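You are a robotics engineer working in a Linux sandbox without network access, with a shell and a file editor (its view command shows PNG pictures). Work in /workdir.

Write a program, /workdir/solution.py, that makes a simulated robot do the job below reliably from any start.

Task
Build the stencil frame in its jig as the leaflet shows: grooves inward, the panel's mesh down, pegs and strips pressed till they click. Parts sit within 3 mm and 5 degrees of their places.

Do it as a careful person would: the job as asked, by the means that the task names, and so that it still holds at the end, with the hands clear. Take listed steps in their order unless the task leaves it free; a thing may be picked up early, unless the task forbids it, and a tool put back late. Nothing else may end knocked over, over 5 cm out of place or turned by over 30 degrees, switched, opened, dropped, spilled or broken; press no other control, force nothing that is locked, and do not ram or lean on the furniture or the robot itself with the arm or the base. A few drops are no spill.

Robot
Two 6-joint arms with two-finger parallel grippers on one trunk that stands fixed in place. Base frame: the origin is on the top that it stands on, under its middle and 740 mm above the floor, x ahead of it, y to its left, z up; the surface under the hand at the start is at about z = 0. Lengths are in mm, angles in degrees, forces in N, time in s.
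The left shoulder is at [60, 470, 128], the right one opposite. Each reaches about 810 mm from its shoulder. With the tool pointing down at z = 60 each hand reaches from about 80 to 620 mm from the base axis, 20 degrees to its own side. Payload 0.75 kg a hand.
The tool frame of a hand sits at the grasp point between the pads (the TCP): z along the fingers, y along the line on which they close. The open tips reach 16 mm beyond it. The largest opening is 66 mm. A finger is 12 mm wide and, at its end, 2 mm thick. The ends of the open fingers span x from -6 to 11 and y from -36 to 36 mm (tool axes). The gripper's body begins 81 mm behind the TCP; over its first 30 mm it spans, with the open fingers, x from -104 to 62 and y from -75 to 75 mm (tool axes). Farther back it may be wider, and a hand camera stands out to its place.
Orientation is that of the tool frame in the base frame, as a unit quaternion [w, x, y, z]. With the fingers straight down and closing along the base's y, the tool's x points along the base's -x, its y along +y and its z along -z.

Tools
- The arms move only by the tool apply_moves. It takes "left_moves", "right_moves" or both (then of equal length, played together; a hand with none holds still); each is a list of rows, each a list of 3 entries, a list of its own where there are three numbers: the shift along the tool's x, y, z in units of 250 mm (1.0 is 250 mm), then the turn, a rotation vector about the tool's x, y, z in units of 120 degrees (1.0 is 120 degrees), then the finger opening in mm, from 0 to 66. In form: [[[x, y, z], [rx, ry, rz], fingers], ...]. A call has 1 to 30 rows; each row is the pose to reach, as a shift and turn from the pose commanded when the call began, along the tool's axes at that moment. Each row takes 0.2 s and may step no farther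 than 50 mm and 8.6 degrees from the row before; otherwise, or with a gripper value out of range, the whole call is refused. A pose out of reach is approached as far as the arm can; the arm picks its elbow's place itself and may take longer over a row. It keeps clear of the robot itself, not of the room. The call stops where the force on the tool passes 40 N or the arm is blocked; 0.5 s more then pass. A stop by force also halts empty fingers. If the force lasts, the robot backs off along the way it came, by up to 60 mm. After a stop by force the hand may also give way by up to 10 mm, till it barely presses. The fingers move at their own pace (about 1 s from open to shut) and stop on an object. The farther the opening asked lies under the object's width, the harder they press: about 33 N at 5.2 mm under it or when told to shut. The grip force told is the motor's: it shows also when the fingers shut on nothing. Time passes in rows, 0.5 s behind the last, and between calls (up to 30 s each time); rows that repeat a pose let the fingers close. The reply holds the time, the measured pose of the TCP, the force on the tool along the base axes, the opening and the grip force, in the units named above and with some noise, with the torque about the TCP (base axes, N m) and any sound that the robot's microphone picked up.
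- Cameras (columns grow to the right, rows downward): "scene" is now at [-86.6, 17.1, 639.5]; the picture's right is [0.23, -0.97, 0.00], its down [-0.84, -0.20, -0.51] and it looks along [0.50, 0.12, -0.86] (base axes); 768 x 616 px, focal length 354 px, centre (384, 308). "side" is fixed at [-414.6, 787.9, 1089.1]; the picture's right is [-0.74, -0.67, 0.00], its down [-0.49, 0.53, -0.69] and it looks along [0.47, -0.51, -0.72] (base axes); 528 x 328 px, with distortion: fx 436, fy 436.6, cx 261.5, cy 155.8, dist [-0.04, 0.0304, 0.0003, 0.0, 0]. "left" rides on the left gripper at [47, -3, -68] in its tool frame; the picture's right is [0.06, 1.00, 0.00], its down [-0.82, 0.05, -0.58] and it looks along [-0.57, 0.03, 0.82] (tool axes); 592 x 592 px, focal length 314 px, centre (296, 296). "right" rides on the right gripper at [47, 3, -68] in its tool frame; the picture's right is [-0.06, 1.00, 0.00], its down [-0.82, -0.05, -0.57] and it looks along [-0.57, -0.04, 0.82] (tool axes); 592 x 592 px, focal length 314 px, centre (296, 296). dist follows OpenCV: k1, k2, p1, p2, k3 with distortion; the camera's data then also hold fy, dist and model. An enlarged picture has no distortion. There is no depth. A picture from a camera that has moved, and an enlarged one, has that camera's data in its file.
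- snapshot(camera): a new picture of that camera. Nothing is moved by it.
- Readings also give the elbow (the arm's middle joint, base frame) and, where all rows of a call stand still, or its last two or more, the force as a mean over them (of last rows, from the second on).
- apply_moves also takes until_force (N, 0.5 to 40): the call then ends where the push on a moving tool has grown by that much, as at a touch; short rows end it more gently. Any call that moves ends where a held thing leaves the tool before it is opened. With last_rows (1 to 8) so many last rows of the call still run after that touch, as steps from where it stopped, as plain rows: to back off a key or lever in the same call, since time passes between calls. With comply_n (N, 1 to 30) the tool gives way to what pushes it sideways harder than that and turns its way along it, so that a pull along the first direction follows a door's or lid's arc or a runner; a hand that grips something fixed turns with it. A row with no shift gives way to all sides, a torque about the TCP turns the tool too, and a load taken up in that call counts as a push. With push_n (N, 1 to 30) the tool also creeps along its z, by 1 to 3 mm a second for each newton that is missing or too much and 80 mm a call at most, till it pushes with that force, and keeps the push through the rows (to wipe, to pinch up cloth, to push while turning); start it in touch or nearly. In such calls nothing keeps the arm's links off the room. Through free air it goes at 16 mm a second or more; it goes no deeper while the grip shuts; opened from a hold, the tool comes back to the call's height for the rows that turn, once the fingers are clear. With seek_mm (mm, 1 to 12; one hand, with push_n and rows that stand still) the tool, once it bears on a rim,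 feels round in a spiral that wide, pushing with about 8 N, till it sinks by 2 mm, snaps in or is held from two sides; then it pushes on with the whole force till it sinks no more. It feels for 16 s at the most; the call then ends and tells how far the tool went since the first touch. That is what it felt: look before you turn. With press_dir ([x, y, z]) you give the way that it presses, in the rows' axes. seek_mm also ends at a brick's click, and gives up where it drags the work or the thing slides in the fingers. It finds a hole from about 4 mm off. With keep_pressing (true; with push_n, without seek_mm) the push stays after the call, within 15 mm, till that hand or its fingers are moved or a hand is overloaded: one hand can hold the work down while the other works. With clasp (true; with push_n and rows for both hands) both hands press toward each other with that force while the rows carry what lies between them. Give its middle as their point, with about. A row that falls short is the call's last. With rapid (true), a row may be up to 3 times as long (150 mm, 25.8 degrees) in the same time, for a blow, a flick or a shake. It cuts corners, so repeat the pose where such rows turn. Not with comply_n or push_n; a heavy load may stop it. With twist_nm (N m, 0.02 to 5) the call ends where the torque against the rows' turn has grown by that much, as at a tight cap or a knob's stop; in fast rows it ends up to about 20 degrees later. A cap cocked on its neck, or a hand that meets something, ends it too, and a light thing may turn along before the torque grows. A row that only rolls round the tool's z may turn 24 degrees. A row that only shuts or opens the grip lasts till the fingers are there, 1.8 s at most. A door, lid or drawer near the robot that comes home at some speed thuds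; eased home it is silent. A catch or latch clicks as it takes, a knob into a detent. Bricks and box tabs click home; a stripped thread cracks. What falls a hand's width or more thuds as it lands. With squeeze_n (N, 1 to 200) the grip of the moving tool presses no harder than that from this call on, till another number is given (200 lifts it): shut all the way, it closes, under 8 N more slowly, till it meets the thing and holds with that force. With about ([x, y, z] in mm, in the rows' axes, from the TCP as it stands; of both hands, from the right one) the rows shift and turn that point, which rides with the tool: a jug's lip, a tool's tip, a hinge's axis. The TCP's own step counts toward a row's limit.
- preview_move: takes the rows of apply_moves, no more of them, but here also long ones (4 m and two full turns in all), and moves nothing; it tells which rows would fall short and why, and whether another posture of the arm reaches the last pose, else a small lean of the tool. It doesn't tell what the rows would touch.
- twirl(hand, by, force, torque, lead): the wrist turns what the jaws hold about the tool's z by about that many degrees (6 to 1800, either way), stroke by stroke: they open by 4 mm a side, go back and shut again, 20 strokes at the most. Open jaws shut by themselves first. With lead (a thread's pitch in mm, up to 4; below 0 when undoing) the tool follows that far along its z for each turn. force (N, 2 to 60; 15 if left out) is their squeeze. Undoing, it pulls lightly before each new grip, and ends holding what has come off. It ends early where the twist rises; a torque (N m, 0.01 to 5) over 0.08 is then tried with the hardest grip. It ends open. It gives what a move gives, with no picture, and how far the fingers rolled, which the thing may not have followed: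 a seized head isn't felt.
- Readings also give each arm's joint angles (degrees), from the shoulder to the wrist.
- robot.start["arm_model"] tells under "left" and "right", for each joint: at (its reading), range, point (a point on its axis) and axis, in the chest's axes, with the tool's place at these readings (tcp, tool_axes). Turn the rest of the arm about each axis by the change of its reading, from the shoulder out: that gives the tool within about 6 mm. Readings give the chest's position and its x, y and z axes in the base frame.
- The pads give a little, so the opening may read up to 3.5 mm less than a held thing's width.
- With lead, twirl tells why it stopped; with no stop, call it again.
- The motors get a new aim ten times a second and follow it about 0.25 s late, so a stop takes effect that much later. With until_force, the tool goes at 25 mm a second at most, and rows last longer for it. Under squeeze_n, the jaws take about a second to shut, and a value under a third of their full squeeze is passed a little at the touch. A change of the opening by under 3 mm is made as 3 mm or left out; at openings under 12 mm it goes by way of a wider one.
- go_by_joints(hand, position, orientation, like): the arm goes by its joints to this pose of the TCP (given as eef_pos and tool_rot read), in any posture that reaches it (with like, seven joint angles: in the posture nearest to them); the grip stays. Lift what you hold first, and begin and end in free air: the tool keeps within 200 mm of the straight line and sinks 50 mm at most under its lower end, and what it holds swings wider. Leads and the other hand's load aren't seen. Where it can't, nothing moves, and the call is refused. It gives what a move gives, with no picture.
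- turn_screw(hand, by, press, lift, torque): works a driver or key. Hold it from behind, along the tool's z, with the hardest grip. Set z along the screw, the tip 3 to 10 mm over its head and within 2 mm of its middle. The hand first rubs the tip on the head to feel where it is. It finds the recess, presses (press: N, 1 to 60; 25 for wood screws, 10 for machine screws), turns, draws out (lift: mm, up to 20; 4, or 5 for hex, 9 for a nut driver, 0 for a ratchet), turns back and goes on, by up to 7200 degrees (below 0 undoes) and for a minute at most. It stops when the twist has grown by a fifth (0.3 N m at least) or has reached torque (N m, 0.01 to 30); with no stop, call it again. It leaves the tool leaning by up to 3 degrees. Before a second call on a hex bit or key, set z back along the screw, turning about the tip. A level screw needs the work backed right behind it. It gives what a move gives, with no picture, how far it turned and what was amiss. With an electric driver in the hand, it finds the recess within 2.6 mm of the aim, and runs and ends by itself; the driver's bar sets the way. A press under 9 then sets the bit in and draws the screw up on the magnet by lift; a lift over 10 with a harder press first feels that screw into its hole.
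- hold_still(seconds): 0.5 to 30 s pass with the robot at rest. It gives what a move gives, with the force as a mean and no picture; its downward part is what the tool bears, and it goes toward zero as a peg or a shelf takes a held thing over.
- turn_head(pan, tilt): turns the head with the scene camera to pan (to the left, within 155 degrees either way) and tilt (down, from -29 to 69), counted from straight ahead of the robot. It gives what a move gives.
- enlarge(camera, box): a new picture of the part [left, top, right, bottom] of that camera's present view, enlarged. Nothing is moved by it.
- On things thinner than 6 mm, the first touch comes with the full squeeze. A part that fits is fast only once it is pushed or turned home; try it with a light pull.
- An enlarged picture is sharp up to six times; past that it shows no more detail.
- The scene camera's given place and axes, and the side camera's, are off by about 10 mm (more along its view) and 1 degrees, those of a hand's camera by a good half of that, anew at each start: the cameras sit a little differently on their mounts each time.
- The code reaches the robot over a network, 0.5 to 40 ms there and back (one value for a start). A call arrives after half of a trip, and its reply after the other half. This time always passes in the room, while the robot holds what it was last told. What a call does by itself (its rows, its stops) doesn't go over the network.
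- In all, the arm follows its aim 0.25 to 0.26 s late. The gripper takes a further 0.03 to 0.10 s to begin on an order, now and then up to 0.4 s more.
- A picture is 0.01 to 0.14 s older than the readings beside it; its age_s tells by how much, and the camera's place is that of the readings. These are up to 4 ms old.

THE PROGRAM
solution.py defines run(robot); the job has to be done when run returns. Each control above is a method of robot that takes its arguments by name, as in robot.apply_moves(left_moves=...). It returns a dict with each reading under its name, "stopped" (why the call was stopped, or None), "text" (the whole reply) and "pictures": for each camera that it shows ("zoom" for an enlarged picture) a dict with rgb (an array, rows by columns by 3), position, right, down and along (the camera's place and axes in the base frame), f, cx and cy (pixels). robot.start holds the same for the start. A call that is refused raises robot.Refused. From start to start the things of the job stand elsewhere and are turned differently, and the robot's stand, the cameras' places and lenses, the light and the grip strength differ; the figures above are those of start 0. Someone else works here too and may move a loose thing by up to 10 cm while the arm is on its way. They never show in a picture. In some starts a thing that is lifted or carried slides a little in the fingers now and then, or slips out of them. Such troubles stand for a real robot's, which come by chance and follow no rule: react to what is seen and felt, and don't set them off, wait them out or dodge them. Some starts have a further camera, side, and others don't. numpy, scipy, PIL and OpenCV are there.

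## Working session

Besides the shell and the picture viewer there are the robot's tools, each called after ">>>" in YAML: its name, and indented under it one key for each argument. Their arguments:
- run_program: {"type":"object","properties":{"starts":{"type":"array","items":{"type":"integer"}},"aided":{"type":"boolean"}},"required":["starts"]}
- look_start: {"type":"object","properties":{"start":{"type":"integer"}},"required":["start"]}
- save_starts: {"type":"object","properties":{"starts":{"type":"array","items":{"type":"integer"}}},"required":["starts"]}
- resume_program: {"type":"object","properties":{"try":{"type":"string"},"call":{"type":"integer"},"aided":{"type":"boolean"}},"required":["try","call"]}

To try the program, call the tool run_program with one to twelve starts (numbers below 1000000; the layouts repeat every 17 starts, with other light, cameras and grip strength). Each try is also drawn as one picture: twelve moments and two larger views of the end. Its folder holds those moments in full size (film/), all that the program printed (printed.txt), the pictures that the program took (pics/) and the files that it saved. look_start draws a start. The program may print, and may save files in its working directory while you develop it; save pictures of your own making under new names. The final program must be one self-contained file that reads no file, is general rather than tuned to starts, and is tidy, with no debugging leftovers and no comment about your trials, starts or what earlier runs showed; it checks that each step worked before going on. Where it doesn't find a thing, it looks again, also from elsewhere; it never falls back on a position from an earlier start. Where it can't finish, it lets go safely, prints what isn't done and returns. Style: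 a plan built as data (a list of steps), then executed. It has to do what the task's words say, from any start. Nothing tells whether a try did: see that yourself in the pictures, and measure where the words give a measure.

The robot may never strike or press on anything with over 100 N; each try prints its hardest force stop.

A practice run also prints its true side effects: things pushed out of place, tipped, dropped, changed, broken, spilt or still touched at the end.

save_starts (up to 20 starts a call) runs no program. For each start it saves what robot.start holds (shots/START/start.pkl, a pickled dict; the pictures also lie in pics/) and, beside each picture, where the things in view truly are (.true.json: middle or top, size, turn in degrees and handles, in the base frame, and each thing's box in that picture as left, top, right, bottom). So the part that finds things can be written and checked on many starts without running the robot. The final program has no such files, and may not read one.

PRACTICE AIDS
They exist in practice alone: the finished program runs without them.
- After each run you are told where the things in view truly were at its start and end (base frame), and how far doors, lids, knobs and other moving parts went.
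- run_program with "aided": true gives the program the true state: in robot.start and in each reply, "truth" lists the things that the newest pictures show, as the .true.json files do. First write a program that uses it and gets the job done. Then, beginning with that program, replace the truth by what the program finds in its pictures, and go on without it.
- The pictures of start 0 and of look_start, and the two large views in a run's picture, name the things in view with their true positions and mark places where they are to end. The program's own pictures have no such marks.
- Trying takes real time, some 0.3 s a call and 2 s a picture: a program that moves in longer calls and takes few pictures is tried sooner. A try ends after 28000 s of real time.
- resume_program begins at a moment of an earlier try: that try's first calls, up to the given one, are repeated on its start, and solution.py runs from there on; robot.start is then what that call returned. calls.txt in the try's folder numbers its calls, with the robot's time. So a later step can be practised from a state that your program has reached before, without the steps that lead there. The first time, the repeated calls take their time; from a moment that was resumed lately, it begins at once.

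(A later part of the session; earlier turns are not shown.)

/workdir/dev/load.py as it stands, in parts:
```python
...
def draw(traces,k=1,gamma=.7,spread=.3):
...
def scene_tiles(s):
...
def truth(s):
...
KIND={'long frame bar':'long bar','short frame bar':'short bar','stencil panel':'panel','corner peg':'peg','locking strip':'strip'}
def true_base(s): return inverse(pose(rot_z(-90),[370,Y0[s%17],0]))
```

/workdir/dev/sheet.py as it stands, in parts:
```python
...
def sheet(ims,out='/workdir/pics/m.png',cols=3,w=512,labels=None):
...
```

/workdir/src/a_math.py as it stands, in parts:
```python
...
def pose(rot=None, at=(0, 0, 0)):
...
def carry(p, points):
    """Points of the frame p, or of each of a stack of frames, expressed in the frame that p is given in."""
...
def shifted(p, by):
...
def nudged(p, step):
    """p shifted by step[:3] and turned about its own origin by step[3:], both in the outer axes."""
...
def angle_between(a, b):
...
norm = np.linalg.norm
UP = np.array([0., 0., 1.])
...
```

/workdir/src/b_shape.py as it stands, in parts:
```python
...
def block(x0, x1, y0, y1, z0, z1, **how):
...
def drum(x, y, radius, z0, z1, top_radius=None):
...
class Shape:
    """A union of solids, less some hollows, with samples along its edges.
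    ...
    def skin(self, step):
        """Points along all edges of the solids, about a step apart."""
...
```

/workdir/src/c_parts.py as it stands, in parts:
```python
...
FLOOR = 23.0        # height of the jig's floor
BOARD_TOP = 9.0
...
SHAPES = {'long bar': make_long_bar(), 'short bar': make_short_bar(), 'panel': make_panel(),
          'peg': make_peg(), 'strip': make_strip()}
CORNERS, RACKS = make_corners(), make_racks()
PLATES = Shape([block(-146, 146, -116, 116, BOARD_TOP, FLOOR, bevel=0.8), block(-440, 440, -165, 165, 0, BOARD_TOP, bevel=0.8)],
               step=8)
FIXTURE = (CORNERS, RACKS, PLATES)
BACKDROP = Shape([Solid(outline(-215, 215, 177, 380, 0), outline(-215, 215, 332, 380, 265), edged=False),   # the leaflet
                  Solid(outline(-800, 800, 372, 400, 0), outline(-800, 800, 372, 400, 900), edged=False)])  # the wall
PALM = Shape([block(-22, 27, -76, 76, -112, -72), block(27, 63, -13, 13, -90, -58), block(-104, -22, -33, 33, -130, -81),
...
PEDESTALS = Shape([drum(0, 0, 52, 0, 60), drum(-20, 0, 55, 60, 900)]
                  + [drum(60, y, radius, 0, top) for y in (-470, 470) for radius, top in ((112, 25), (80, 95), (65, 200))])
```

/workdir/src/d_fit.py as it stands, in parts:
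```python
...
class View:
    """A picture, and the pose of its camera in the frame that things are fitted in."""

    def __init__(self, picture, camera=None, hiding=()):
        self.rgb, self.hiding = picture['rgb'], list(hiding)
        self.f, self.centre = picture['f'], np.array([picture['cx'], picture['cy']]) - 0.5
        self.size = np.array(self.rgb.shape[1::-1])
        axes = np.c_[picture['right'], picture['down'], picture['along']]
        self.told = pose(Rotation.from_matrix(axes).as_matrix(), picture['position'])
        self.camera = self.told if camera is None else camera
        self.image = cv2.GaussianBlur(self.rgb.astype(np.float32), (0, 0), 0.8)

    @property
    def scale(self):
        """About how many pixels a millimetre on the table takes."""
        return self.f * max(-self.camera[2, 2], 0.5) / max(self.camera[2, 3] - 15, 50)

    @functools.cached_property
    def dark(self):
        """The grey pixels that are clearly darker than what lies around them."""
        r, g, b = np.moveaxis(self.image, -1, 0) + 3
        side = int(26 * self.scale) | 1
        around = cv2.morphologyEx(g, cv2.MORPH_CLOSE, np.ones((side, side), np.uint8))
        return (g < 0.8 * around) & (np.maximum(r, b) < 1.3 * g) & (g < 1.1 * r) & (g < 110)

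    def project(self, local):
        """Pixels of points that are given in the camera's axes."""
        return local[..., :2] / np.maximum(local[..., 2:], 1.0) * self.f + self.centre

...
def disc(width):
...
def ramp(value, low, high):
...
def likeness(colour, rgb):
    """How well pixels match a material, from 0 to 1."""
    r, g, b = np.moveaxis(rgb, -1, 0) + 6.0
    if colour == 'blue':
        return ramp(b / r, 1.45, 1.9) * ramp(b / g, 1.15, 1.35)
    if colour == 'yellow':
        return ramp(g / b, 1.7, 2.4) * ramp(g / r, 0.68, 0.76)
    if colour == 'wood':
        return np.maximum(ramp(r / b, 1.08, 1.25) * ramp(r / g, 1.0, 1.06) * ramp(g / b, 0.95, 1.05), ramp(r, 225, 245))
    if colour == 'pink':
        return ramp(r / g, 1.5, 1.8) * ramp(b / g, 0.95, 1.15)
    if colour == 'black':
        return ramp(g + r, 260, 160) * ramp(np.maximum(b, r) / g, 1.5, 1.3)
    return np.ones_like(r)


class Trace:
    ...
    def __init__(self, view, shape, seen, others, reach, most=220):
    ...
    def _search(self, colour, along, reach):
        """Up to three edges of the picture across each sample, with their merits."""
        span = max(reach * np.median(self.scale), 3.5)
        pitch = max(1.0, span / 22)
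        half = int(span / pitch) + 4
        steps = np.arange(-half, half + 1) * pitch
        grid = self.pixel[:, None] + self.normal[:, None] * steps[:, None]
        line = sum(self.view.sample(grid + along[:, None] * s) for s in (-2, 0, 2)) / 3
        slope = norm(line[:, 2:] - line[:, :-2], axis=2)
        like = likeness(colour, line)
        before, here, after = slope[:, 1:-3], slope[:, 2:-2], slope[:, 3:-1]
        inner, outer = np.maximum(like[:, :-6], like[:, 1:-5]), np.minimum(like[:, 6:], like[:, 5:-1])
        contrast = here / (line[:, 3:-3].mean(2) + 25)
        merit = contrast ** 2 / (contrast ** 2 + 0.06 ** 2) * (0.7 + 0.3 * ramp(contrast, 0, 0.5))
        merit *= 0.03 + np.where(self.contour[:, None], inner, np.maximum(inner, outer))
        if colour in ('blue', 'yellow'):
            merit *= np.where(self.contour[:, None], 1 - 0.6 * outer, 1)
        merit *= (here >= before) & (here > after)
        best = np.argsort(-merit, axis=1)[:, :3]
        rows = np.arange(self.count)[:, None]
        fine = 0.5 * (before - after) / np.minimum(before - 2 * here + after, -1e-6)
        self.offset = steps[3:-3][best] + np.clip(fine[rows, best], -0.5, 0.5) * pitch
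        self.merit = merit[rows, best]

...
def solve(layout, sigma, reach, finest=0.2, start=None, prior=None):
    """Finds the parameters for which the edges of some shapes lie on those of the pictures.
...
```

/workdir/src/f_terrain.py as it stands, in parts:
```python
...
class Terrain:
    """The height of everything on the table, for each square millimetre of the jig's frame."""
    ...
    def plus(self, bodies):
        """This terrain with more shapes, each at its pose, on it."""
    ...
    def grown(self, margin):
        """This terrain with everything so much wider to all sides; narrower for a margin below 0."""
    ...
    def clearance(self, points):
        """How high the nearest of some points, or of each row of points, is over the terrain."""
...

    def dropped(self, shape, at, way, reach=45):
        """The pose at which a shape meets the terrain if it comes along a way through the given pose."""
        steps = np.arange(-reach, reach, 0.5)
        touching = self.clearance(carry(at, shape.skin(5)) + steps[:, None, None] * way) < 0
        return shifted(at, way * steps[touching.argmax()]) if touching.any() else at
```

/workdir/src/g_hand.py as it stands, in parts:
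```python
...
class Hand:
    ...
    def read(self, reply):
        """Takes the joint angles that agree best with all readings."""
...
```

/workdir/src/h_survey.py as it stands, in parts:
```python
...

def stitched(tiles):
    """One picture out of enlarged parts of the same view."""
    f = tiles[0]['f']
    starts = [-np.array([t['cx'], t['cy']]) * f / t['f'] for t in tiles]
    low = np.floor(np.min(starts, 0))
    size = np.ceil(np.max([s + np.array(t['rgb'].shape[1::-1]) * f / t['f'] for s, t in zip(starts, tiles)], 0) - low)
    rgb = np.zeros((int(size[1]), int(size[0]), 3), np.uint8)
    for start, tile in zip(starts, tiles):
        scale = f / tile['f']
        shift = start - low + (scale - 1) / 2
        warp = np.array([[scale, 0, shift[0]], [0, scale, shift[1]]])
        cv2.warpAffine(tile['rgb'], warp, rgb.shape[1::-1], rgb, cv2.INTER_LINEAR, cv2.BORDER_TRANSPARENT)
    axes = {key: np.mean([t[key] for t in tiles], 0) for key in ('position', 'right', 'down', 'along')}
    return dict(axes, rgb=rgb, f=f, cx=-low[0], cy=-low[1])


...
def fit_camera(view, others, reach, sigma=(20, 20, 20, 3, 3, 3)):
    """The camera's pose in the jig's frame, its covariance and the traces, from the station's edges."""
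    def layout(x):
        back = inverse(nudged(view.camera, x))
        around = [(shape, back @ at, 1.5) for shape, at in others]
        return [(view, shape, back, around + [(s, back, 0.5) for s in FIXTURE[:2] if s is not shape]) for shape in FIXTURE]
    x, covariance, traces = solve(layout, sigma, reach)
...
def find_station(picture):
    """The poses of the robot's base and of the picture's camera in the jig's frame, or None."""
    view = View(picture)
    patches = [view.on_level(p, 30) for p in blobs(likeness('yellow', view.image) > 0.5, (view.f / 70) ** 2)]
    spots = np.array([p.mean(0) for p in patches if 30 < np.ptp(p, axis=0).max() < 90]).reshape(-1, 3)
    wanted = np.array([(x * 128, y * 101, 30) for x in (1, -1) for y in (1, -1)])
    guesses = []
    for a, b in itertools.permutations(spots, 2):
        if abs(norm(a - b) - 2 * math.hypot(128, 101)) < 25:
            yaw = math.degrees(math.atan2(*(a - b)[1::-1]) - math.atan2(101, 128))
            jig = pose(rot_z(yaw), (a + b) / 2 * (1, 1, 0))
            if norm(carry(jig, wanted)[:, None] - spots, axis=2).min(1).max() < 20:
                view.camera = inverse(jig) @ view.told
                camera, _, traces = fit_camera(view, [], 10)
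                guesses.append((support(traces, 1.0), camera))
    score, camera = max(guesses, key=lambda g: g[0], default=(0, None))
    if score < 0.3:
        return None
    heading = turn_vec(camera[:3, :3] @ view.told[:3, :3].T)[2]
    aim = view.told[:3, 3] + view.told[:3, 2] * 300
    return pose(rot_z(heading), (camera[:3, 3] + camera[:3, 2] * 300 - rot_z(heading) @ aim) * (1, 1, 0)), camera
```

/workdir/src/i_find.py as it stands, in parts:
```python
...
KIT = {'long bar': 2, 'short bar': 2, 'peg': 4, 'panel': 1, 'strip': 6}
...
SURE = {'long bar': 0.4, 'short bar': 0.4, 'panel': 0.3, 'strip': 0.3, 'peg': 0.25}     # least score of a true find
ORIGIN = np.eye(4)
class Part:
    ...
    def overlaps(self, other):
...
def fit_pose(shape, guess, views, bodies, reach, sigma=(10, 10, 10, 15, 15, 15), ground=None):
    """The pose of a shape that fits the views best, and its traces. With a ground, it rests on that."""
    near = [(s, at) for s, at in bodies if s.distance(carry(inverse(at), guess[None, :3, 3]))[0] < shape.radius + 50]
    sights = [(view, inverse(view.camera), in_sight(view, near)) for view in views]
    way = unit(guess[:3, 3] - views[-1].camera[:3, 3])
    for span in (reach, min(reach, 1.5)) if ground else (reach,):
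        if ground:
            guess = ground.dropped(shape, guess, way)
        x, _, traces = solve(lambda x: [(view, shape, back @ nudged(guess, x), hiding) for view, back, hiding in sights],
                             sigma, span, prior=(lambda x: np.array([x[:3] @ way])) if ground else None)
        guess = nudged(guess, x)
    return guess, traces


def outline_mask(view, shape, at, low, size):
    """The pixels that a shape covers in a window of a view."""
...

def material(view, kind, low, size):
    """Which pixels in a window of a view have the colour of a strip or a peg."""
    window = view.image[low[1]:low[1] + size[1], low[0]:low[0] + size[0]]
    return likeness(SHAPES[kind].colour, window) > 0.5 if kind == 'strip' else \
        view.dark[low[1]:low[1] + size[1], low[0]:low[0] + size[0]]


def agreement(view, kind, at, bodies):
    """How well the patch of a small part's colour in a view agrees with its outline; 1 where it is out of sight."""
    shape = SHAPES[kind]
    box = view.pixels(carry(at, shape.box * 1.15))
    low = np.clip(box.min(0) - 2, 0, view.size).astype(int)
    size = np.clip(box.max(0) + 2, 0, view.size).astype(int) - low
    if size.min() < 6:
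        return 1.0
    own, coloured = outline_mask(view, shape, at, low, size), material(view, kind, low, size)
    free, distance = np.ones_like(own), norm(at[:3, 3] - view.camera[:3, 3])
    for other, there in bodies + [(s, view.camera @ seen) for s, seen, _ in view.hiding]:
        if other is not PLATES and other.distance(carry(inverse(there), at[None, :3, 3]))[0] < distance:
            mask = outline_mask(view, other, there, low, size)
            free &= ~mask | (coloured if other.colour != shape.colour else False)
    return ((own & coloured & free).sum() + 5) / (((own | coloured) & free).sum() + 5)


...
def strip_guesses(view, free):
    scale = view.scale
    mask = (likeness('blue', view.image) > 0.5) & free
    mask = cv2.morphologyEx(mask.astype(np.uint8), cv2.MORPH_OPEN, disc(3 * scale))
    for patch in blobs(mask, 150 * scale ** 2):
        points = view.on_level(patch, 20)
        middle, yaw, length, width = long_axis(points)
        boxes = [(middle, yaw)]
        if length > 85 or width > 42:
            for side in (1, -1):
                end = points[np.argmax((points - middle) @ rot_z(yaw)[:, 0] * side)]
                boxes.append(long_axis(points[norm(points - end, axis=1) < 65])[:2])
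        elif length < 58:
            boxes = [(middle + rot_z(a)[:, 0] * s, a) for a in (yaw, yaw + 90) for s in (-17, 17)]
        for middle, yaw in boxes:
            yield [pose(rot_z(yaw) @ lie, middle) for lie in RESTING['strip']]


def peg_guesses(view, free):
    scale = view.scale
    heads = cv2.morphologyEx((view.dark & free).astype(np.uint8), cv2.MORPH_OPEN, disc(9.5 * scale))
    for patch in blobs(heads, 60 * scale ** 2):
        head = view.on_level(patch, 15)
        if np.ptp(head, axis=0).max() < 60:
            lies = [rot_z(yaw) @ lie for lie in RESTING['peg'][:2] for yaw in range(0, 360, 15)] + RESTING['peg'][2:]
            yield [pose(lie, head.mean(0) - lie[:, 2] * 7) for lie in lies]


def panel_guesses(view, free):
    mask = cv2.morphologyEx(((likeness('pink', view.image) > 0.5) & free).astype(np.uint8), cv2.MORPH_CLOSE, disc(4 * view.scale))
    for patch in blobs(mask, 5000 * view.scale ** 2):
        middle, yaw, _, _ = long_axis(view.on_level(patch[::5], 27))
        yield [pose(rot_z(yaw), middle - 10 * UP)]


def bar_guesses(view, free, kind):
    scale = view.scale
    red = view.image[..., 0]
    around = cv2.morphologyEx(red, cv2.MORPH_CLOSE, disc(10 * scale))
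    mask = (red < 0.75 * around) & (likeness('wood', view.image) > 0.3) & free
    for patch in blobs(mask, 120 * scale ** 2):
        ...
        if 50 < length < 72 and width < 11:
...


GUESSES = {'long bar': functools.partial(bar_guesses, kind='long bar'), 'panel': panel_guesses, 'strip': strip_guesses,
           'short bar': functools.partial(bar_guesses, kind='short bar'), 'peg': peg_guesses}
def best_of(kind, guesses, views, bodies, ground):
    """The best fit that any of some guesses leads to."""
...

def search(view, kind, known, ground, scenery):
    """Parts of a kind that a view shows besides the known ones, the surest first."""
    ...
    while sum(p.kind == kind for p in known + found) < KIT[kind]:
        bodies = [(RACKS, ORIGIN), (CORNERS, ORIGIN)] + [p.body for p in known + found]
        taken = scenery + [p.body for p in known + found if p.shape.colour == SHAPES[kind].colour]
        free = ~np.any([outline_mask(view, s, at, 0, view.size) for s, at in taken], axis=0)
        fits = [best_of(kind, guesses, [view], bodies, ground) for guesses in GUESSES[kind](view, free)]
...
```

View /workdir/pics/m.png

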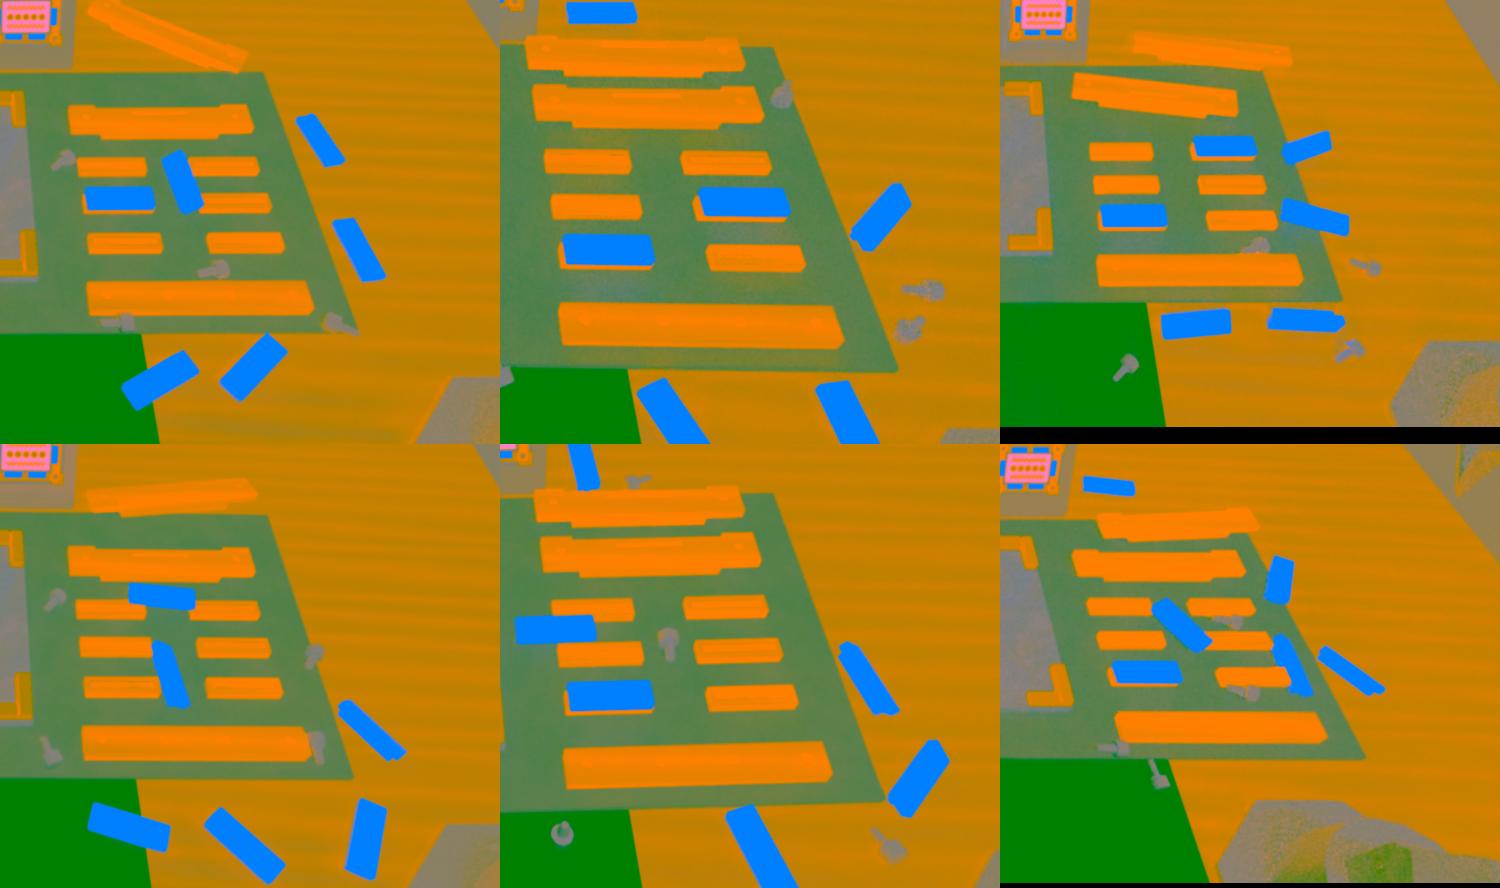

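```bash
cd /workdir && python3 - <<'E'
p='/workdir/src/d_fit.py'; s=open(p).read()
s=s.replace('''    def __init__(self, picture, camera=None, hiding=()):
''','''    def __init__(self, picture, camera=None, hiding=(), tint=(1, 1, 1)):
''')
s=s.replace("self.rgb.astype(np.float32), (0, 0), 0.8)","self.rgb / np.float32(tint), (0, 0), 0.8)")
old=s[s.index('    @functools.cached_property'):s.index('    def project')]
new='''    def mask(self, colour):
        """Which pixels have the colour of a material."""
        if colour not in self.masks:
            image = cv2.GaussianBlur(self.image, (0, 0), 1.0) if colour == 'black' else self.image
            self.masks[colour] = likeness(colour, image) > (0.8 if colour == 'black' else 0.5)
        return self.masks[colour]

'''
s=s.replace(old,new).replace("self.rgb, self.hiding = picture['rgb'], list(hiding)","self.rgb, self.hiding, self.masks = picture['rgb'], list(hiding), {}")
s=s.replace("""        return ramp(g + r, 260, 160) * ramp(np.maximum(b, r) / g, 1.5, 1.3)""",
"""        off = np.maximum(np.hypot(r / g - 1, b / g - 1) / 1.5, 1 - (r + b) / (2 * g)) * g / (g - 6 + 1e-3)
        return ramp(g, 200, 150) * ramp(off, 0.11, 0.04)""")
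s=s.replace("if colour in ('blue', 'yellow'):","if colour in ('blue', 'yellow', 'black'):")
open(p,'w').write(s)

p='/workdir/src/c_parts.py'; s=open(p).read()
old=s[s.index('PLATES = '):s.index('BACKDROP')]
new='''JIG = Shape([block(-146, 146, -116, 116, BOARD_TOP, FLOOR, bevel=0.8)], colour='black', step=8)
BOARD = Shape([block(-440, 440, -165, 165, 0, BOARD_TOP, bevel=0.8)], step=12)
STATION = (CORNERS, RACKS, JIG, BOARD)
'''
s=s.replace(old,new); open(p,'w').write(s)

p='/workdir/src/h_survey.py'; s=open(p).read()
s=s.replace("around = [(shape, back @ at, 1.5) for shape, at in others]","around = [(shape, back @ at, 1.5) for shape, at in others] + view.hiding")
s=s.replace("for s in FIXTURE[:2] if s is not shape]) for shape in FIXTURE]","for s in STATION[:3] if s is not shape]) for shape in STATION]")
s=s.replace("likeness('yellow', view.image) > 0.5","view.mask('yellow')")
s+='''

def colour_cast(views):
    """The factors on red, green and blue by which a camera's pictures of the board differ from its colour."""
    spots = np.array([(x, y, BOARD_TOP) for x in range(-430, 431, 10) for y in range(-155, 156, 10) if max(abs(x) - 30, abs(y)) > 135])
    seen = []
    for view in views:
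        pixels = view.pixels(spots)
        column, row = pixels[((pixels > 0) & (pixels < view.size - 1)).all(1)].astype(int).T
        seen.append(view.rgb[row, column] + 1.0)
    seen = np.vstack(seen)
    ratios = seen / seen[:, 1:2] / BOARD_COLOUR
    ratios = ratios[(np.abs(ratios - 1) < 0.2).all(1) & (seen[:, 1] > 45)]
    cast = np.median(ratios, axis=0) if len(ratios) else np.ones(3)
    close = (np.abs(ratios - cast) < 0.05).all(1)
    return ratios[close].mean(0) if close.any() else cast
'''
s=s.replace("def stitched","BOARD_COLOUR = np.array([0.92, 1, 0.905])      # red, green and blue, in a light in which the pegs are grey\n\n\ndef stitched")
open(p,'w').write(s)

p='/workdir/src/i_find.py'; s=open(p).read()
s=s[:s.index('def material(')]+s[s.index('def agreement'):]
s=s.replace("own, coloured = outline_mask(view, shape, at, low, size), material(view, kind, low, size)","own = outline_mask(view, shape, at, low, size)\n    coloured = view.mask(shape.colour)[low[1]:low[1] + size[1], low[0]:low[0] + size[0]]")
s=s.replace("if other is not PLATES and other.distance","if other.distance")
s=s.replace("(likeness('blue', view.image) > 0.5) & free","view.mask('blue') & free").replace("view.dark & free","view.mask('black') & free")
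s=s.replace("((likeness('pink', view.image) > 0.5) & free)","(view.mask('pink') & free)").replace("(likeness('wood', view.image) > 0.3)","view.mask('wood')")
s=s.replace("bodies = [(RACKS, ORIGIN), (CORNERS, ORIGIN)] + [p.body for p in known + found]","bodies = scenery + [p.body for p in known + found]")
s=s.replace("""        taken = scenery + [p.body for p in known + found if p.shape.colour == SHAPES[kind].colour]
""","""        taken = [(s, at) for s, at in bodies if s.colour in (SHAPES[kind].colour, 'any')]
""")
open(p,'w').write(s)
p='/workdir/src/c_parts.py'; s=open(p).read()
s=s.replace("400, 900), edged=False)])  # the wall","400, 900), edged=False)],  # the wall\n                 colour='any')")
s=s.replace("(65, 200))])","(65, 200))],\n                  colour='black')")
open(p,'w').write(s)
E
cat > dev/t_survey.py <<'E'
import sys; sys.path.insert(0,'/workdir/dev')
from load import *
ST=pickle.load(open('/workdir/dev/station.pkl','rb'))
kinds=sys.argv[1].split(',') if sys.argv[1]!='all' else ['long bar','short bar','panel','strip','peg']
ims=[];lab=[];err={}
G0=Terrain().plus([(s,ORIGIN) for s in STATION]).grown(-2)
for s in map(int,sys.argv[2:]) if sys.argv[2:] else range(17):
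    p=stitched(scene_tiles(s)); base,cam=ST[s]; v=View(p,cam); cam=fit_camera(v,[],1.5)[0]; v=View(p,cam,tint=colour_cast([v])); B=true_base(s)
    scenery=[(x,ORIGIN) for x in (CORNERS,RACKS,JIG,BACKDROP)]+[(PEDESTALS,base)]
    known=[]; T=[]
    for k in kinds:
        t0=time.time(); f=search(v,k,known,G0,scenery); known+=f; T.append(round(time.time()-t0,1)); used=[]
        for t in truth(s):
            if KIND.get(t['name'])!=k: continue
            c=carry(B,t['centre']); m=min(f,key=lambda p:norm(p.pose[:3,3]-c),default=None)
            d=m.pose[:3,3]-c if m else np.ones(3)*99; tilt=angle_between(m.pose[:3,2],UP) if m else 0
            bad=norm(d)>4 or abs(tilt-t['tilt'])>12
            if norm(d)<30: used.append(m)
            if not bad: err.setdefault(k,[]).append(np.r_[d,tilt-t['tilt'],m.score])
            else:
                print('  ',s,k,c.round(),t['tilt'],'err',d.round(1),round(tilt),m and round(m.score,2))
                q=v.pixels(c).astype(int); r=int(SHAPES[k].radius*v.scale*1.3)+20
                tr=fit_pose(m.shape,m.pose,[v],[],.3,sigma=[.01]*6)[1] if m else None
                im=draw(tr) if tr else v.rgb
                ims.append(np.pad(im,((r,r),(r,r),(0,0)))[max(q[1],0):max(q[1],0)+2*r,q[0]:q[0]+2*r]); lab.append(f'{s} {k} {t["tilt"]}')
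        for m in f:
            if m not in used: print('  ',s,k,'FALSE',m.pose[:3,3].round(),round(m.score,2))
    print(s,T,end='; ')
print()
for k,e in err.items(): e=np.array(e); print(k,len(e),'mean',e.mean(0),'sd',e.std(0),'min score',np.sort(e[:,4])[:3])
if ims: sheet(ims[:24],cols=6,w=260,labels=lab)
E
time python3 dev/t_survey.py all 0 1 2 3
```

```text
   0 long bar [-387. -137.   19.] 0 err [99. 99. 99.] 0 None
   0 long bar [-300.  -71.   19.] 0 err [99. 99. 99.] 0 None
   0 panel [-356.  131.   19.] 0 err [ 4.7 -4.6  2.1] 3 0.44
   0 strip [235. -75.  21.] 0 err [-2.  -6.8  9.3] 8 0.83
   0 strip [235. -28.  21.] 0 err [-1.6 -7.1  8.9] 8 0.81
   0 strip [ 406. -204.    9.] 0 err [ 31.1 181.5   8.4] 1 0.85
   0 strip [355.  19.  21.] 0 err [-3.2 -5.9  6.6] 2 0.89
   0 peg [ 182. -217.    9.] 92 err [193.9 150.3  18. ] 74 0.42
   0 peg [ 258. -228.    9.] 92 err [171.  100.6   8.5] 92 0.47
   0 peg [369. -75.  25.] 0 err [6.9 8.3 2. ] 74 0.42
0 [0.8, 0.4, 0.1, 0.9, 2.0];    1 long bar [-378. -131.   19.] 0 err [652.5 368.4  15.6] 9 0.48
   1 long bar [-300.  -71.   19.] 0 err [574.5 308.4  15.6] 9 0.48
   1 long bar FALSE [275. 237.  35.] 0.48
   1 short bar [304. 211.  15.] 5 err [  -8.7 -132.7    3.6] 0 0.85
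   1 short bar FALSE [-254.  -72.   21.] 0.42
   1 strip [355. -75.  21.] 0 err [-3.2 -4.9  6.4] 3 0.87
   1 peg [ 443. -204.    9.] 92 err [-79.3  25.9  -1.4] 92 0.35
1 [1.5, 0.4, 0.1, 0.9, 8.5];    2 long bar [-300. -135.   19.] 0 err [584.8 361.   15.9] 8 0.42
   2 long bar [-300.  -71.   19.] 0 err [584.8 297.   15.9] 8 0.42
   2 long bar FALSE [285. 226.  35.] 0.42
   2 short bar [332. 228.  10.] 0 err [ -36.7 -149.5    8.4] 0 0.81
   2 short bar FALSE [-255.  -72.   21.] 0.43
   2 strip [235. -28.  21.] 0 err [-0.4 -3.1  3.3] 7 0.84
   2 strip [476.  62.   9.] 180 err [-4.6 -5.9 -1. ] 1 0.55
   2 peg [ 420. -165.   18.] 92 err [-106.1   57.    -0. ] 92 0.42
2 [1.6, 0.4, 0.1, 0.9, 11.9];    3 long bar [-261. -234.   16.] 3 err [99. 99. 99.] 0 None
   3 long bar [-300.  -71.   19.] 0 err [99. 99. 99.] 0 None
   3 strip [235. -75.  21.] 0 err [-2.3 -4.4  5.9] 3 0.92
   3 strip [355. -28.  21.] 0 err [-3.6 -4.8  6. ] 2 0.92
   3 strip [ 388. -212.    9.] 0 err [-123.1   -0.8   -0.3] 4 0.9
   3 peg [480. -99.   9.] 92 err [-51.7 198.1   9. ] 92 0.51
   3 peg [ 457. -134.   15.] 180 err [-28.7 233.1   3. ] 92 0.51
3 [0.9, 0.5, 0.1, 0.9, 3.4]; 
short bar 6 mean [ 0.24  0.34 -0.37  0.52  0.81] sd [0.07 0.19 0.19 0.37 0.04] min score [0.75 0.75 0.81]
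strip 14 mean [ 0.2  -0.38  0.24  2.28  0.74] sd [0.38 0.73 1.18 3.55 0.13] min score [0.52 0.53 0.54]
peg 9 mean [ 0.24 -0.04 -0.4  -1.59  0.45] sd [0.56 0.29 0.53 2.92 0.07] min score [0.33 0.35 0.42]
panel 3 mean [-0.3   0.07 -0.87  0.09  0.83] sd [0.08 0.19 0.22 0.03 0.05] min score [0.77 0.82 0.88]
real	0m42.250s
user	0m40.478s
sys	0m2.344s
```

```bash
cd /workdir && python3 - <<'E'
p='/workdir/src/c_parts.py'; s=open(p).read()
s=s[:s.index('PEDESTALS')]+'''PEDESTALS = Shape([drum(0, 0, 52, 0, 60)] + [drum(60, y, radius, 0, top) for y in (-470, 470)
                                             for radius, top in ((112, 25), (80, 95), (65, 200))], colour='black')
POLE = Shape([drum(-20, 0, 55, 60, 900)])
'''
open(p,'w').write(s)
p='/workdir/src/f_terrain.py'; s=open(p).read()
s=s[:s.index('    def dropped')]+'''    def dropped(self, shape, at, way, reach=45):
        """The pose nearest to a given one, along a way, at which a shape comes to lie on the terrain."""
        steps = np.arange(-reach, reach, 0.5)
        touching = self.clearance(carry(at, shape.skin(5)) + steps[:, None, None] * way) < 0
        landings = steps[1:][touching[1:] & ~touching[:-1]]
        return shifted(at, way * min(landings, key=abs, default=0))
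'''
open(p,'w').write(s)
p='/workdir/src/i_find.py'; s=open(p).read()
old=s[s.index("    for span in (reach, min"):s.index("    return guess, traces")]
new='''    for span, slack in ((reach, 5.0), (min(reach, 1.5), 1.0)) if ground else ((reach, math.inf),):
        if ground:
            guess = ground.dropped(shape, guess, way)
        x, _, traces = solve(lambda x: [(view, shape, back @ nudged(guess, x), hiding) for view, back, hiding in sights],
                             sigma, span, prior=lambda x: np.array([x[:3] @ way / slack]))
        guess = nudged(guess, x)
'''
s=s.replace(old,new)
s=s[:s.index('def search(')]+'''def search(view, kinds, known, ground, scenery):
    """Parts of some kinds that a view shows besides the known ones."""
    found = []

    def lacking(kind):
        return sum(p.kind == kind for p in known + found) < KIT[kind]

    for _ in range(3):
        bodies, before, fits = scenery + [p.body for p in known + found], len(found), []
        for kind in filter(lacking, kinds):
            taken = [outline_mask(view, s, at, 0, view.size) for s, at in bodies if s.colour in (SHAPES[kind].colour, 'any')]
            fits += [best_of(kind, guesses, [view], bodies, ground) for guesses in GUESSES[kind](view, ~np.any(taken, axis=0))]
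        for part in sorted(fits, key=lambda p: -p.score):
            if part.score > SURE[part.kind] and lacking(part.kind) and not any(part.overlaps(p) for p in known + found):
                found.append(part)
        if len(found) == before:
            break
    return found
'''
open(p,'w').write(s)
p='/workdir/dev/t_survey.py'; s=open(p).read()
s=s.replace("""    for k in kinds:
        t0=time.time(); f=search(v,k,known,G0,scenery); known+=f; T.append(round(time.time()-t0,1)); used=[]""","""    for ks in (['long bar','short bar','panel'],['strip'],['peg']):
        t0=time.time(); known+=search(v,[k for k in ks if k in kinds],known,G0,scenery); T.append(round(time.time()-t0,1))
    for k in kinds:
        f=[p for p in known if p.kind==k]; used=[]""")
open(p,'w').write(s)
E
cat > /tmp/a.py <<'E'
import sys; sys.path.insert(0,'/workdir/dev')
from load import *
ST=pickle.load(open('/workdir/dev/station.pkl','rb'))
ims=[]
for s in (0,2,9,13):
    p=stitched(scene_tiles(s)); v=View(p,ST[s][1]); v=View(p,v.camera,tint=colour_cast([v])); c=v.pixels(np.array([-300,-100,10.])).astype(int)
    sl=np.s_[c[1]-120:c[1]+150,c[0]-330:c[0]+330]
    red = v.image[..., 0]; around = cv2.morphologyEx(red, cv2.MORPH_CLOSE, disc(10 * v.scale))
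    im=v.rgb.copy(); m=red<.75*around; im[m]=(255,0,0); im[m&v.mask('wood')]=(0,255,0); ims+=[v.rgb[sl],im[sl]]
sheet(ims,cols=2,w=660)
E
python3 /tmp/a.py
```

```text
(no output)
```

View /workdir/pics/m.png

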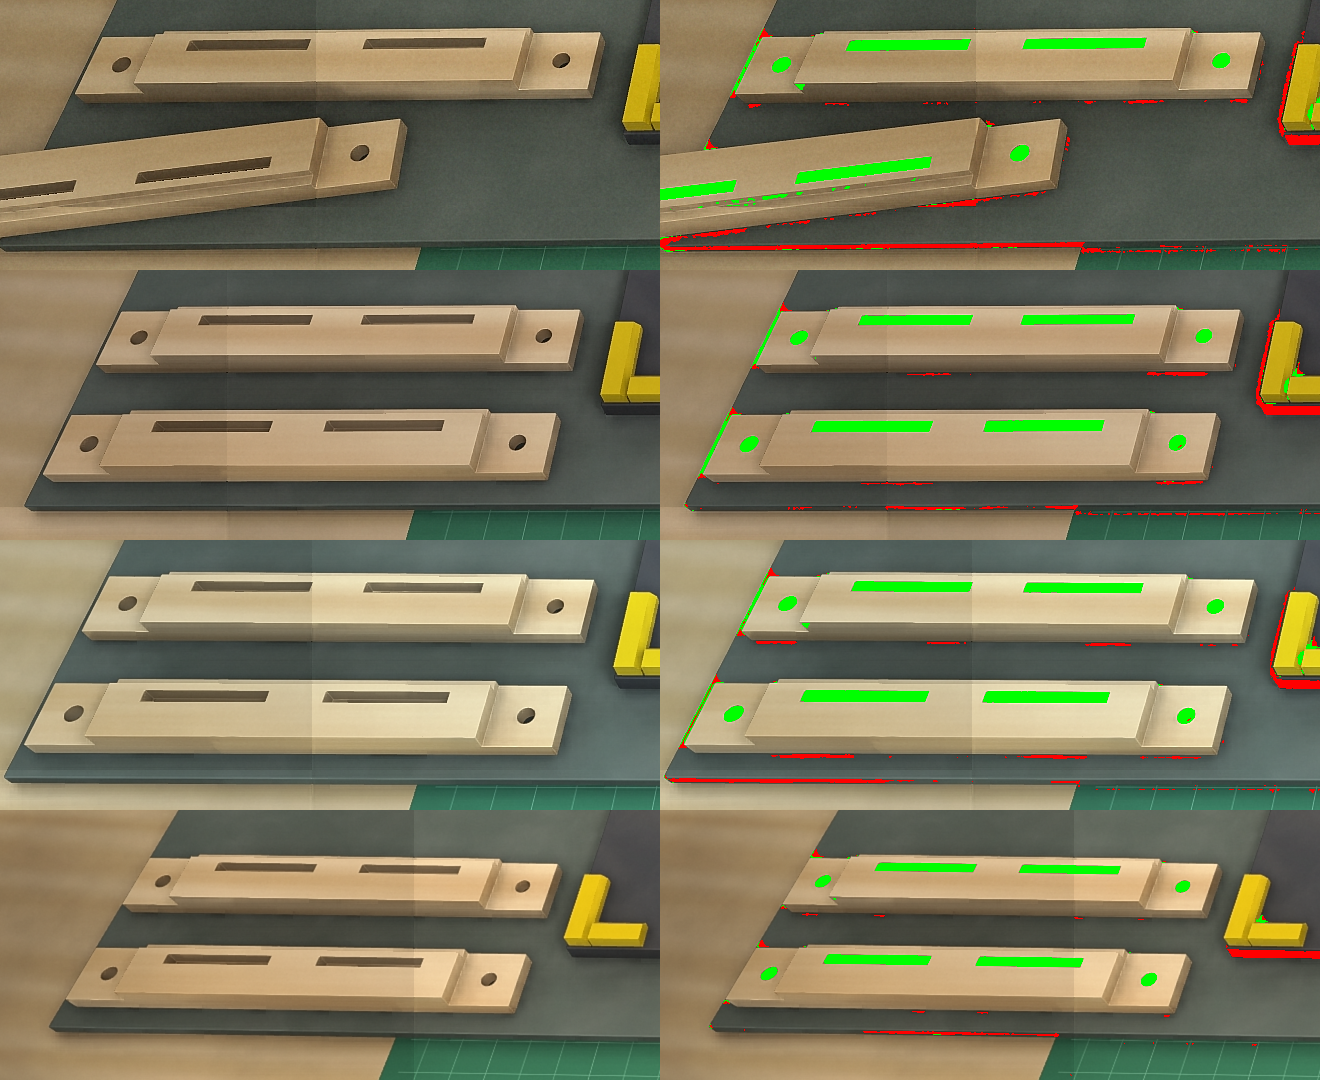

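```bash
cd /workdir && export OMP_NUM_THREADS=1 OPENBLAS_NUM_THREADS=1; time python3 dev/t_survey.py all
```

```text
   0 panel [-356.  131.   19.] 0 err [ 5.2 -5.   2.7] 3 0.45
   0 strip [235. -28.  21.] 0 err [-2.4 -7.   8.8] 10 0.78
   0 peg [ 182. -217.    9.] 92 err [193.9 150.3  18. ] 74 0.42
   0 peg [ 258. -228.    9.] 92 err [170.9 100.5   8.7] 91 0.45
   0 peg [369. -75.  25.] 0 err [6.9 8.3 2. ] 74 0.42
0 [2.0, 1.1, 2.2];    1 peg [ 443. -204.    9.] 92 err [-79.9  25.4  -0.1] 92 0.36
   1 peg FALSE [  66. -424.   10.] 0.27
1 [2.2, 0.9, 5.4];    2 strip [476.  62.   9.] 180 err [-4.7 -6.1 -0.8] 1 0.55
2 [2.7, 1.0, 6.7];    3 peg [480. -99.   9.] 92 err [-22.1 -34.6   5.6] 180 0.32
3 [2.8, 1.2, 4.1];    4 panel [-298.  125.   19.] 0 err [ 1.6 -8.2  3.1] 3 0.54
   4 strip [235.  19.  21.] 0 err [-3.2 -7.   7.9] 3 0.87
   4 peg [ 182. -211.    9.] 92 err [ 1.5 -0.4 -0.5] 75 0.31
   4 peg [ 458. -135.    9.] 92 err [-274.5  -76.4   -0.5] 75 0.31
   4 peg [ 258. -175.   15.] 180 err [-74.5 -36.4  -6.5] 75 0.31
   4 peg [ 355. -206.   15.] 180 err [-171.5   -5.4   -6.5] 75 0.31
   4 peg FALSE [  68. -366.    8.] 0.28
4 [2.1, 1.5, 7.1];    5 peg [ 417. -210.    8.] 73 err [ -1.7 221.7   9.7] 92 0.54
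5 [1.9, 0.9, 2.0];    6 panel [-332.  133.   19.] 0 err [  0.4 -11.4   5.8] 6 0.46
   6 strip [ 468. -170.    9.] 0 err [-7.4 -4.7 16.4] 94 0.55
   6 strip [256. -95.  17.] 40 err [-3.  -8.3  5.1] 17 0.7
   6 peg [ 145. -226.    8.] 73 err [ 44.1 183.8  11.4] 56 0.25
   6 peg [ 304. -160.   18.] 92 err [-114.9  117.8    1.4] 56 0.25
   6 peg [186. -44.  18.] 90 err [3.1 1.8 1.4] 56 0.25
   6 peg [ 374. -176.   15.] 180 err [-184.9  133.8    4.4] 56 0.25
6 [2.1, 1.1, 4.9];    7 panel [-393.   87.   19.] 0 err [ 2.  -4.5  1.3] 2 0.52
   7 strip [235.  19.  21.] 0 err [-1.5 -7.5  8.6] 8 0.8
   7 strip [ 466. -186.    9.] 0 err [6.3 0.1 1.5] 57 0.57
   7 peg [444.  36.  12.] 105 err [ -12.4 -145.5    5.7] 93 0.37
   7 peg FALSE [-464. -402.    8.] 0.33
7 [2.1, 1.0, 1.9];    8 panel [-383.   80.   19.] 0 err [ 3.7 -5.4  1.9] 3 0.58
   8 peg [ 206. -235.    9.] 92 err [219.4  14.4   0.7] 61 0.26
   8 peg [ 426. -220.    8.] 73 err [-0.6 -0.6  1.7] 61 0.26
   8 peg [ 358. -112.   18.] 92 err [116.7 -14.2 -10.5] 92 0.27
8 [1.7, 0.9, 6.9];    9 strip [ 322. -228.    9.] 0 err [ 2.   1.6 -0.8] 34 0.76
   9 strip [ 430. -222.    9.] 0 err [-1.3  0.8  2.5] 28 0.67
   9 strip [289.  29.  20.] 9 err [0.7 3.1 6.3] 87 0.89
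9 [2.7, 1.0, 3.8];    10 strip [235.  19.  21.] 0 err [-1.4 -7.2  8.5] 8 0.82
   10 peg [ 456. -124.    8.] 73 err [-52.3  63.    9.7] 92 0.42
   10 peg FALSE [  43. -370.    8.] 0.34
10 [2.2, 1.0, 3.2];    11 panel [-381.  120.   19.] 0 err [ 3.3 -2.8  0.8] 2 0.42
   11 strip [427.  26.  18.] 0 err [-3.1 -1.5  9.9] 77 0.71
   11 peg [ 362. -192.    9.] 92 err [58.5 11.5 -0. ] 92 0.27
   11 peg [ 461. -144.    8.] 73 err [-40.5 -36.5   1. ] 92 0.27
   11 peg FALSE [ 122. -354.   14.] 0.26
11 [2.1, 1.0, 13.6];    12 strip [252. 208.   9.] 0 err [-1.   2.2  0.4] 28 0.63
   12 peg [ 184. -186.   15.] 180 err [111.2 161.8   3. ] 92 0.48
   12 peg [ 428. -200.    8.] 73 err [-132.8  175.8   10. ] 92 0.48
12 [2.0, 1.2, 4.3];    13 panel [-313.  169.   19.] 5 err [ 1.4 -8.5  2.9] 3 0.51
   13 strip [ 336. -232.    9.] 0 err [ 0.2 -0.2 -1.2] 23 0.73
   13 strip [ 430. -213.    9.] 0 err [ 0.4  0.6 -1.5] 24 0.71
   13 peg [313. 200.  15.] 180 err [ 147.5 -178.7   -5.7] 62 0.39
   13 peg FALSE [ 938. -295.   11.] 0.25
13 [2.2, 1.3, 5.5];    14 panel [-387.   90.   19.] 0 err [ 2.  -6.1  2.5] 3 0.5
   14 peg [ 417. -178.   15.] 180 err [-190.5  -23.1   -7.1] 92 0.26
   14 peg [411. -93.  18.] 92 err [ 32.4 110.2  -5.7] 106 0.32
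14 [2.6, 1.4, 6.0];    15 panel [-349.  117.   19.] 0 err [ 1.7 -4.2  3.1] 2 0.61
   15 strip [438.   3.  18.] 0 err [3.8 2.8 3.5] 97 0.8
   15 strip [ 475. -121.    8.] 40 err [-5.5 -4.7  9.6] 64 0.43
   15 strip [355.  -1.  17.] 40 err [ 1.4 -5.1  1.3] 2 0.49
   15 peg [ 171. -228.    9.] 92 err [128.8 232.    8.5] 66 0.27
   15 peg [279. 181.   9.] 92 err [  20.8 -177.     8.5] 66 0.27
   15 peg [295.   4.  18.] 92 err [ 4.8  0.  -0.5] 66 0.27
   15 peg [ 403. -103.   18.] 92 err [-103.2  107.    -0.5] 66 0.27
   15 peg FALSE [ -82. -367.    8.] 0.25
   15 peg FALSE [ -84. -355.    8.] 0.34
15 [2.1, 1.2, 16.6];    16 peg [ 176. -159.   18.] 92 err [ 3.4 -0.2 -1.4] 72 0.3
   16 peg [ 218. -183.    9.] 92 err [-38.6  23.8   7.6] 72 0.3
16 [2.0, 1.0, 10.6]; 
long bar 34 mean [-0.07 -0.31 -0.4   0.42  0.78] sd [0.17 0.3  0.34 0.27 0.06] min score [0.64 0.7  0.72]
short bar 34 mean [ 0.13 -0.02  0.03  0.3   0.78] sd [0.27 0.37 0.34 0.45 0.06] min score [0.63 0.65 0.66]
strip 84 mean [ 0.09 -0.43 -0.28  1.5   0.79] sd [0.47 0.58 0.96 3.45 0.14] min score [0.43 0.45 0.45]
peg 36 mean [ 0.14 -0.26 -0.2  -1.3   0.38] sd [0.54 0.58 0.48 2.9  0.09] min score [0.25 0.26 0.26]
panel 8 mean [-0.07 -0.42 -0.74  0.41  0.73] sd [0.69 1.18 0.29 0.89 0.09] min score [0.59 0.64 0.67]
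real	2m55.844s
user	2m51.112s
sys	0m6.364s
```

View /workdir/pics/m.png

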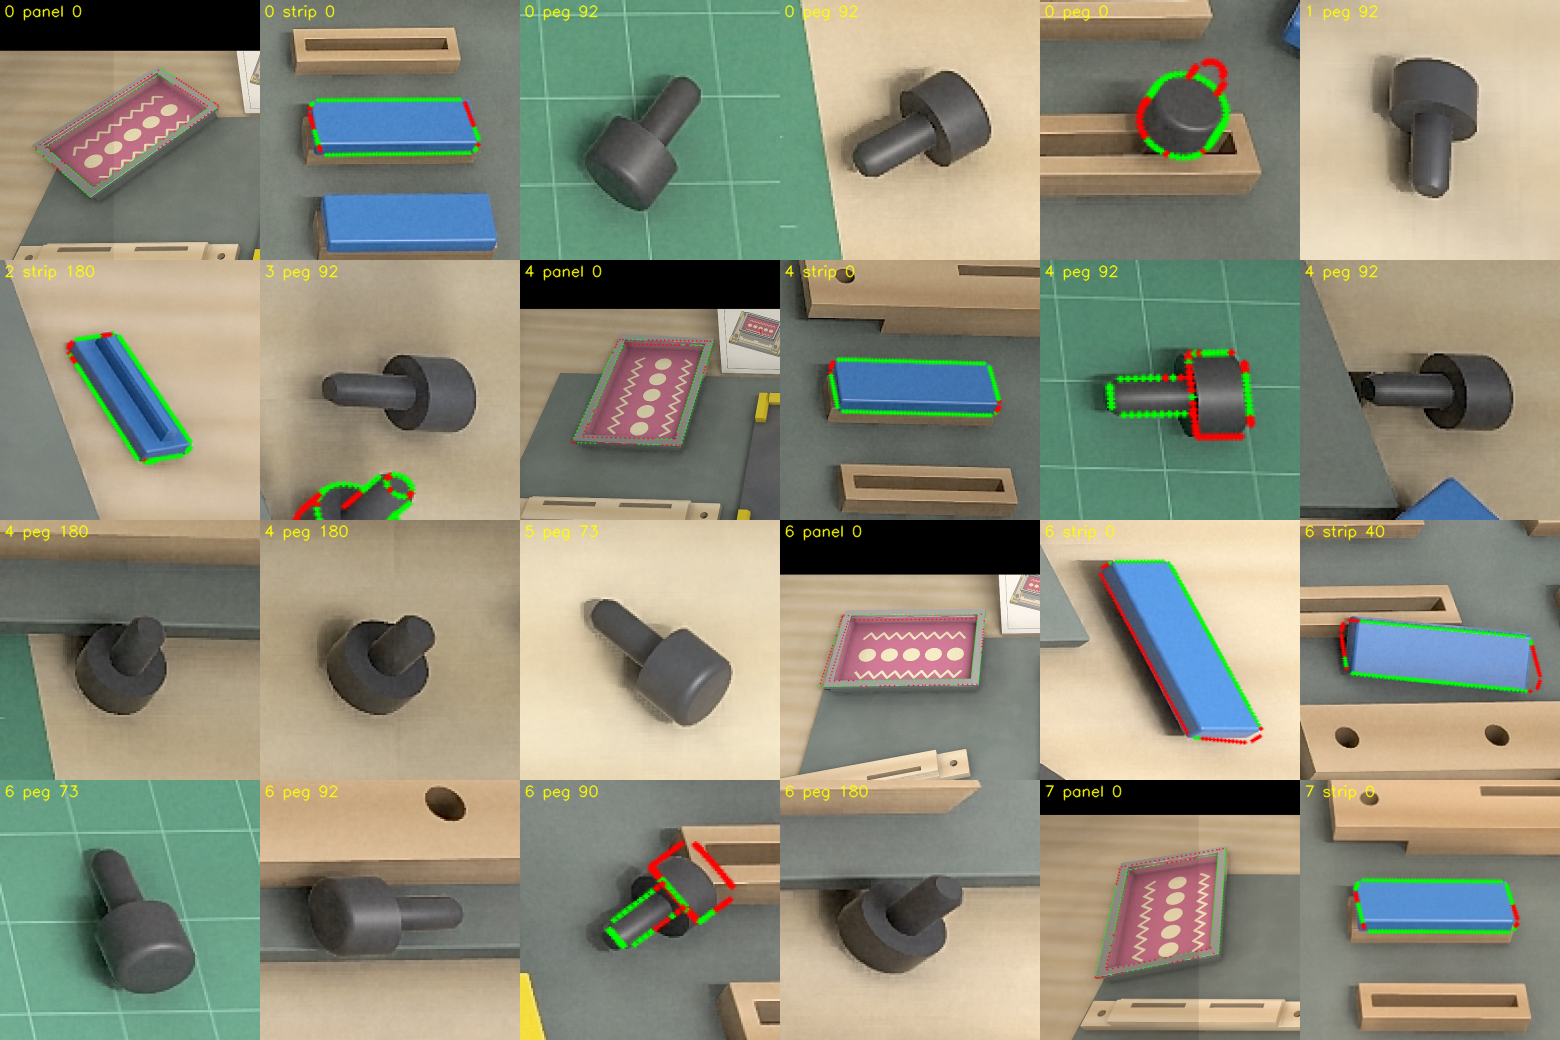

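```bash
cd /workdir && export OMP_NUM_THREADS=1 OPENBLAS_NUM_THREADS=1; cat > /tmp/a.py <<'E'
import sys; sys.path.insert(0,'/workdir/dev')
from load import *
ST=pickle.load(open('/workdir/dev/station.pkl','rb'))
ims=[]
for s in (0,4,6,8,15):
    p=stitched(scene_tiles(s)); v=View(p,ST[s][1]); v=View(p,v.camera,tint=colour_cast([v])); print(colour_cast([v]))
    for t in truth(s):
        if 'peg' in t['name']:
            c=v.pixels(carry(true_base(s),t['centre'])).astype(int); sl=np.s_[c[1]-40:c[1]+40,c[0]-40:c[0]+40]
            l=likeness('black',v.image[sl]); m=v.mask('black')[sl]
            ims+=[cv2.resize((255*(v.rgb[sl]/255)**.6).astype(np.uint8),None,fx=3,fy=3,interpolation=0),cv2.resize(np.stack([l*255,l*255,m*255],-1).astype(np.uint8),None,fx=3,fy=3,interpolation=0)]
sheet(ims,cols=8,w=200)
E
python3 /tmp/a.py
```

```text
[1.02 1.   0.99]
[0.99 1.   1.  ]
[1.01 1.   1.03]
[0.97 1.   0.96]
[1.04 1.   0.91]
```

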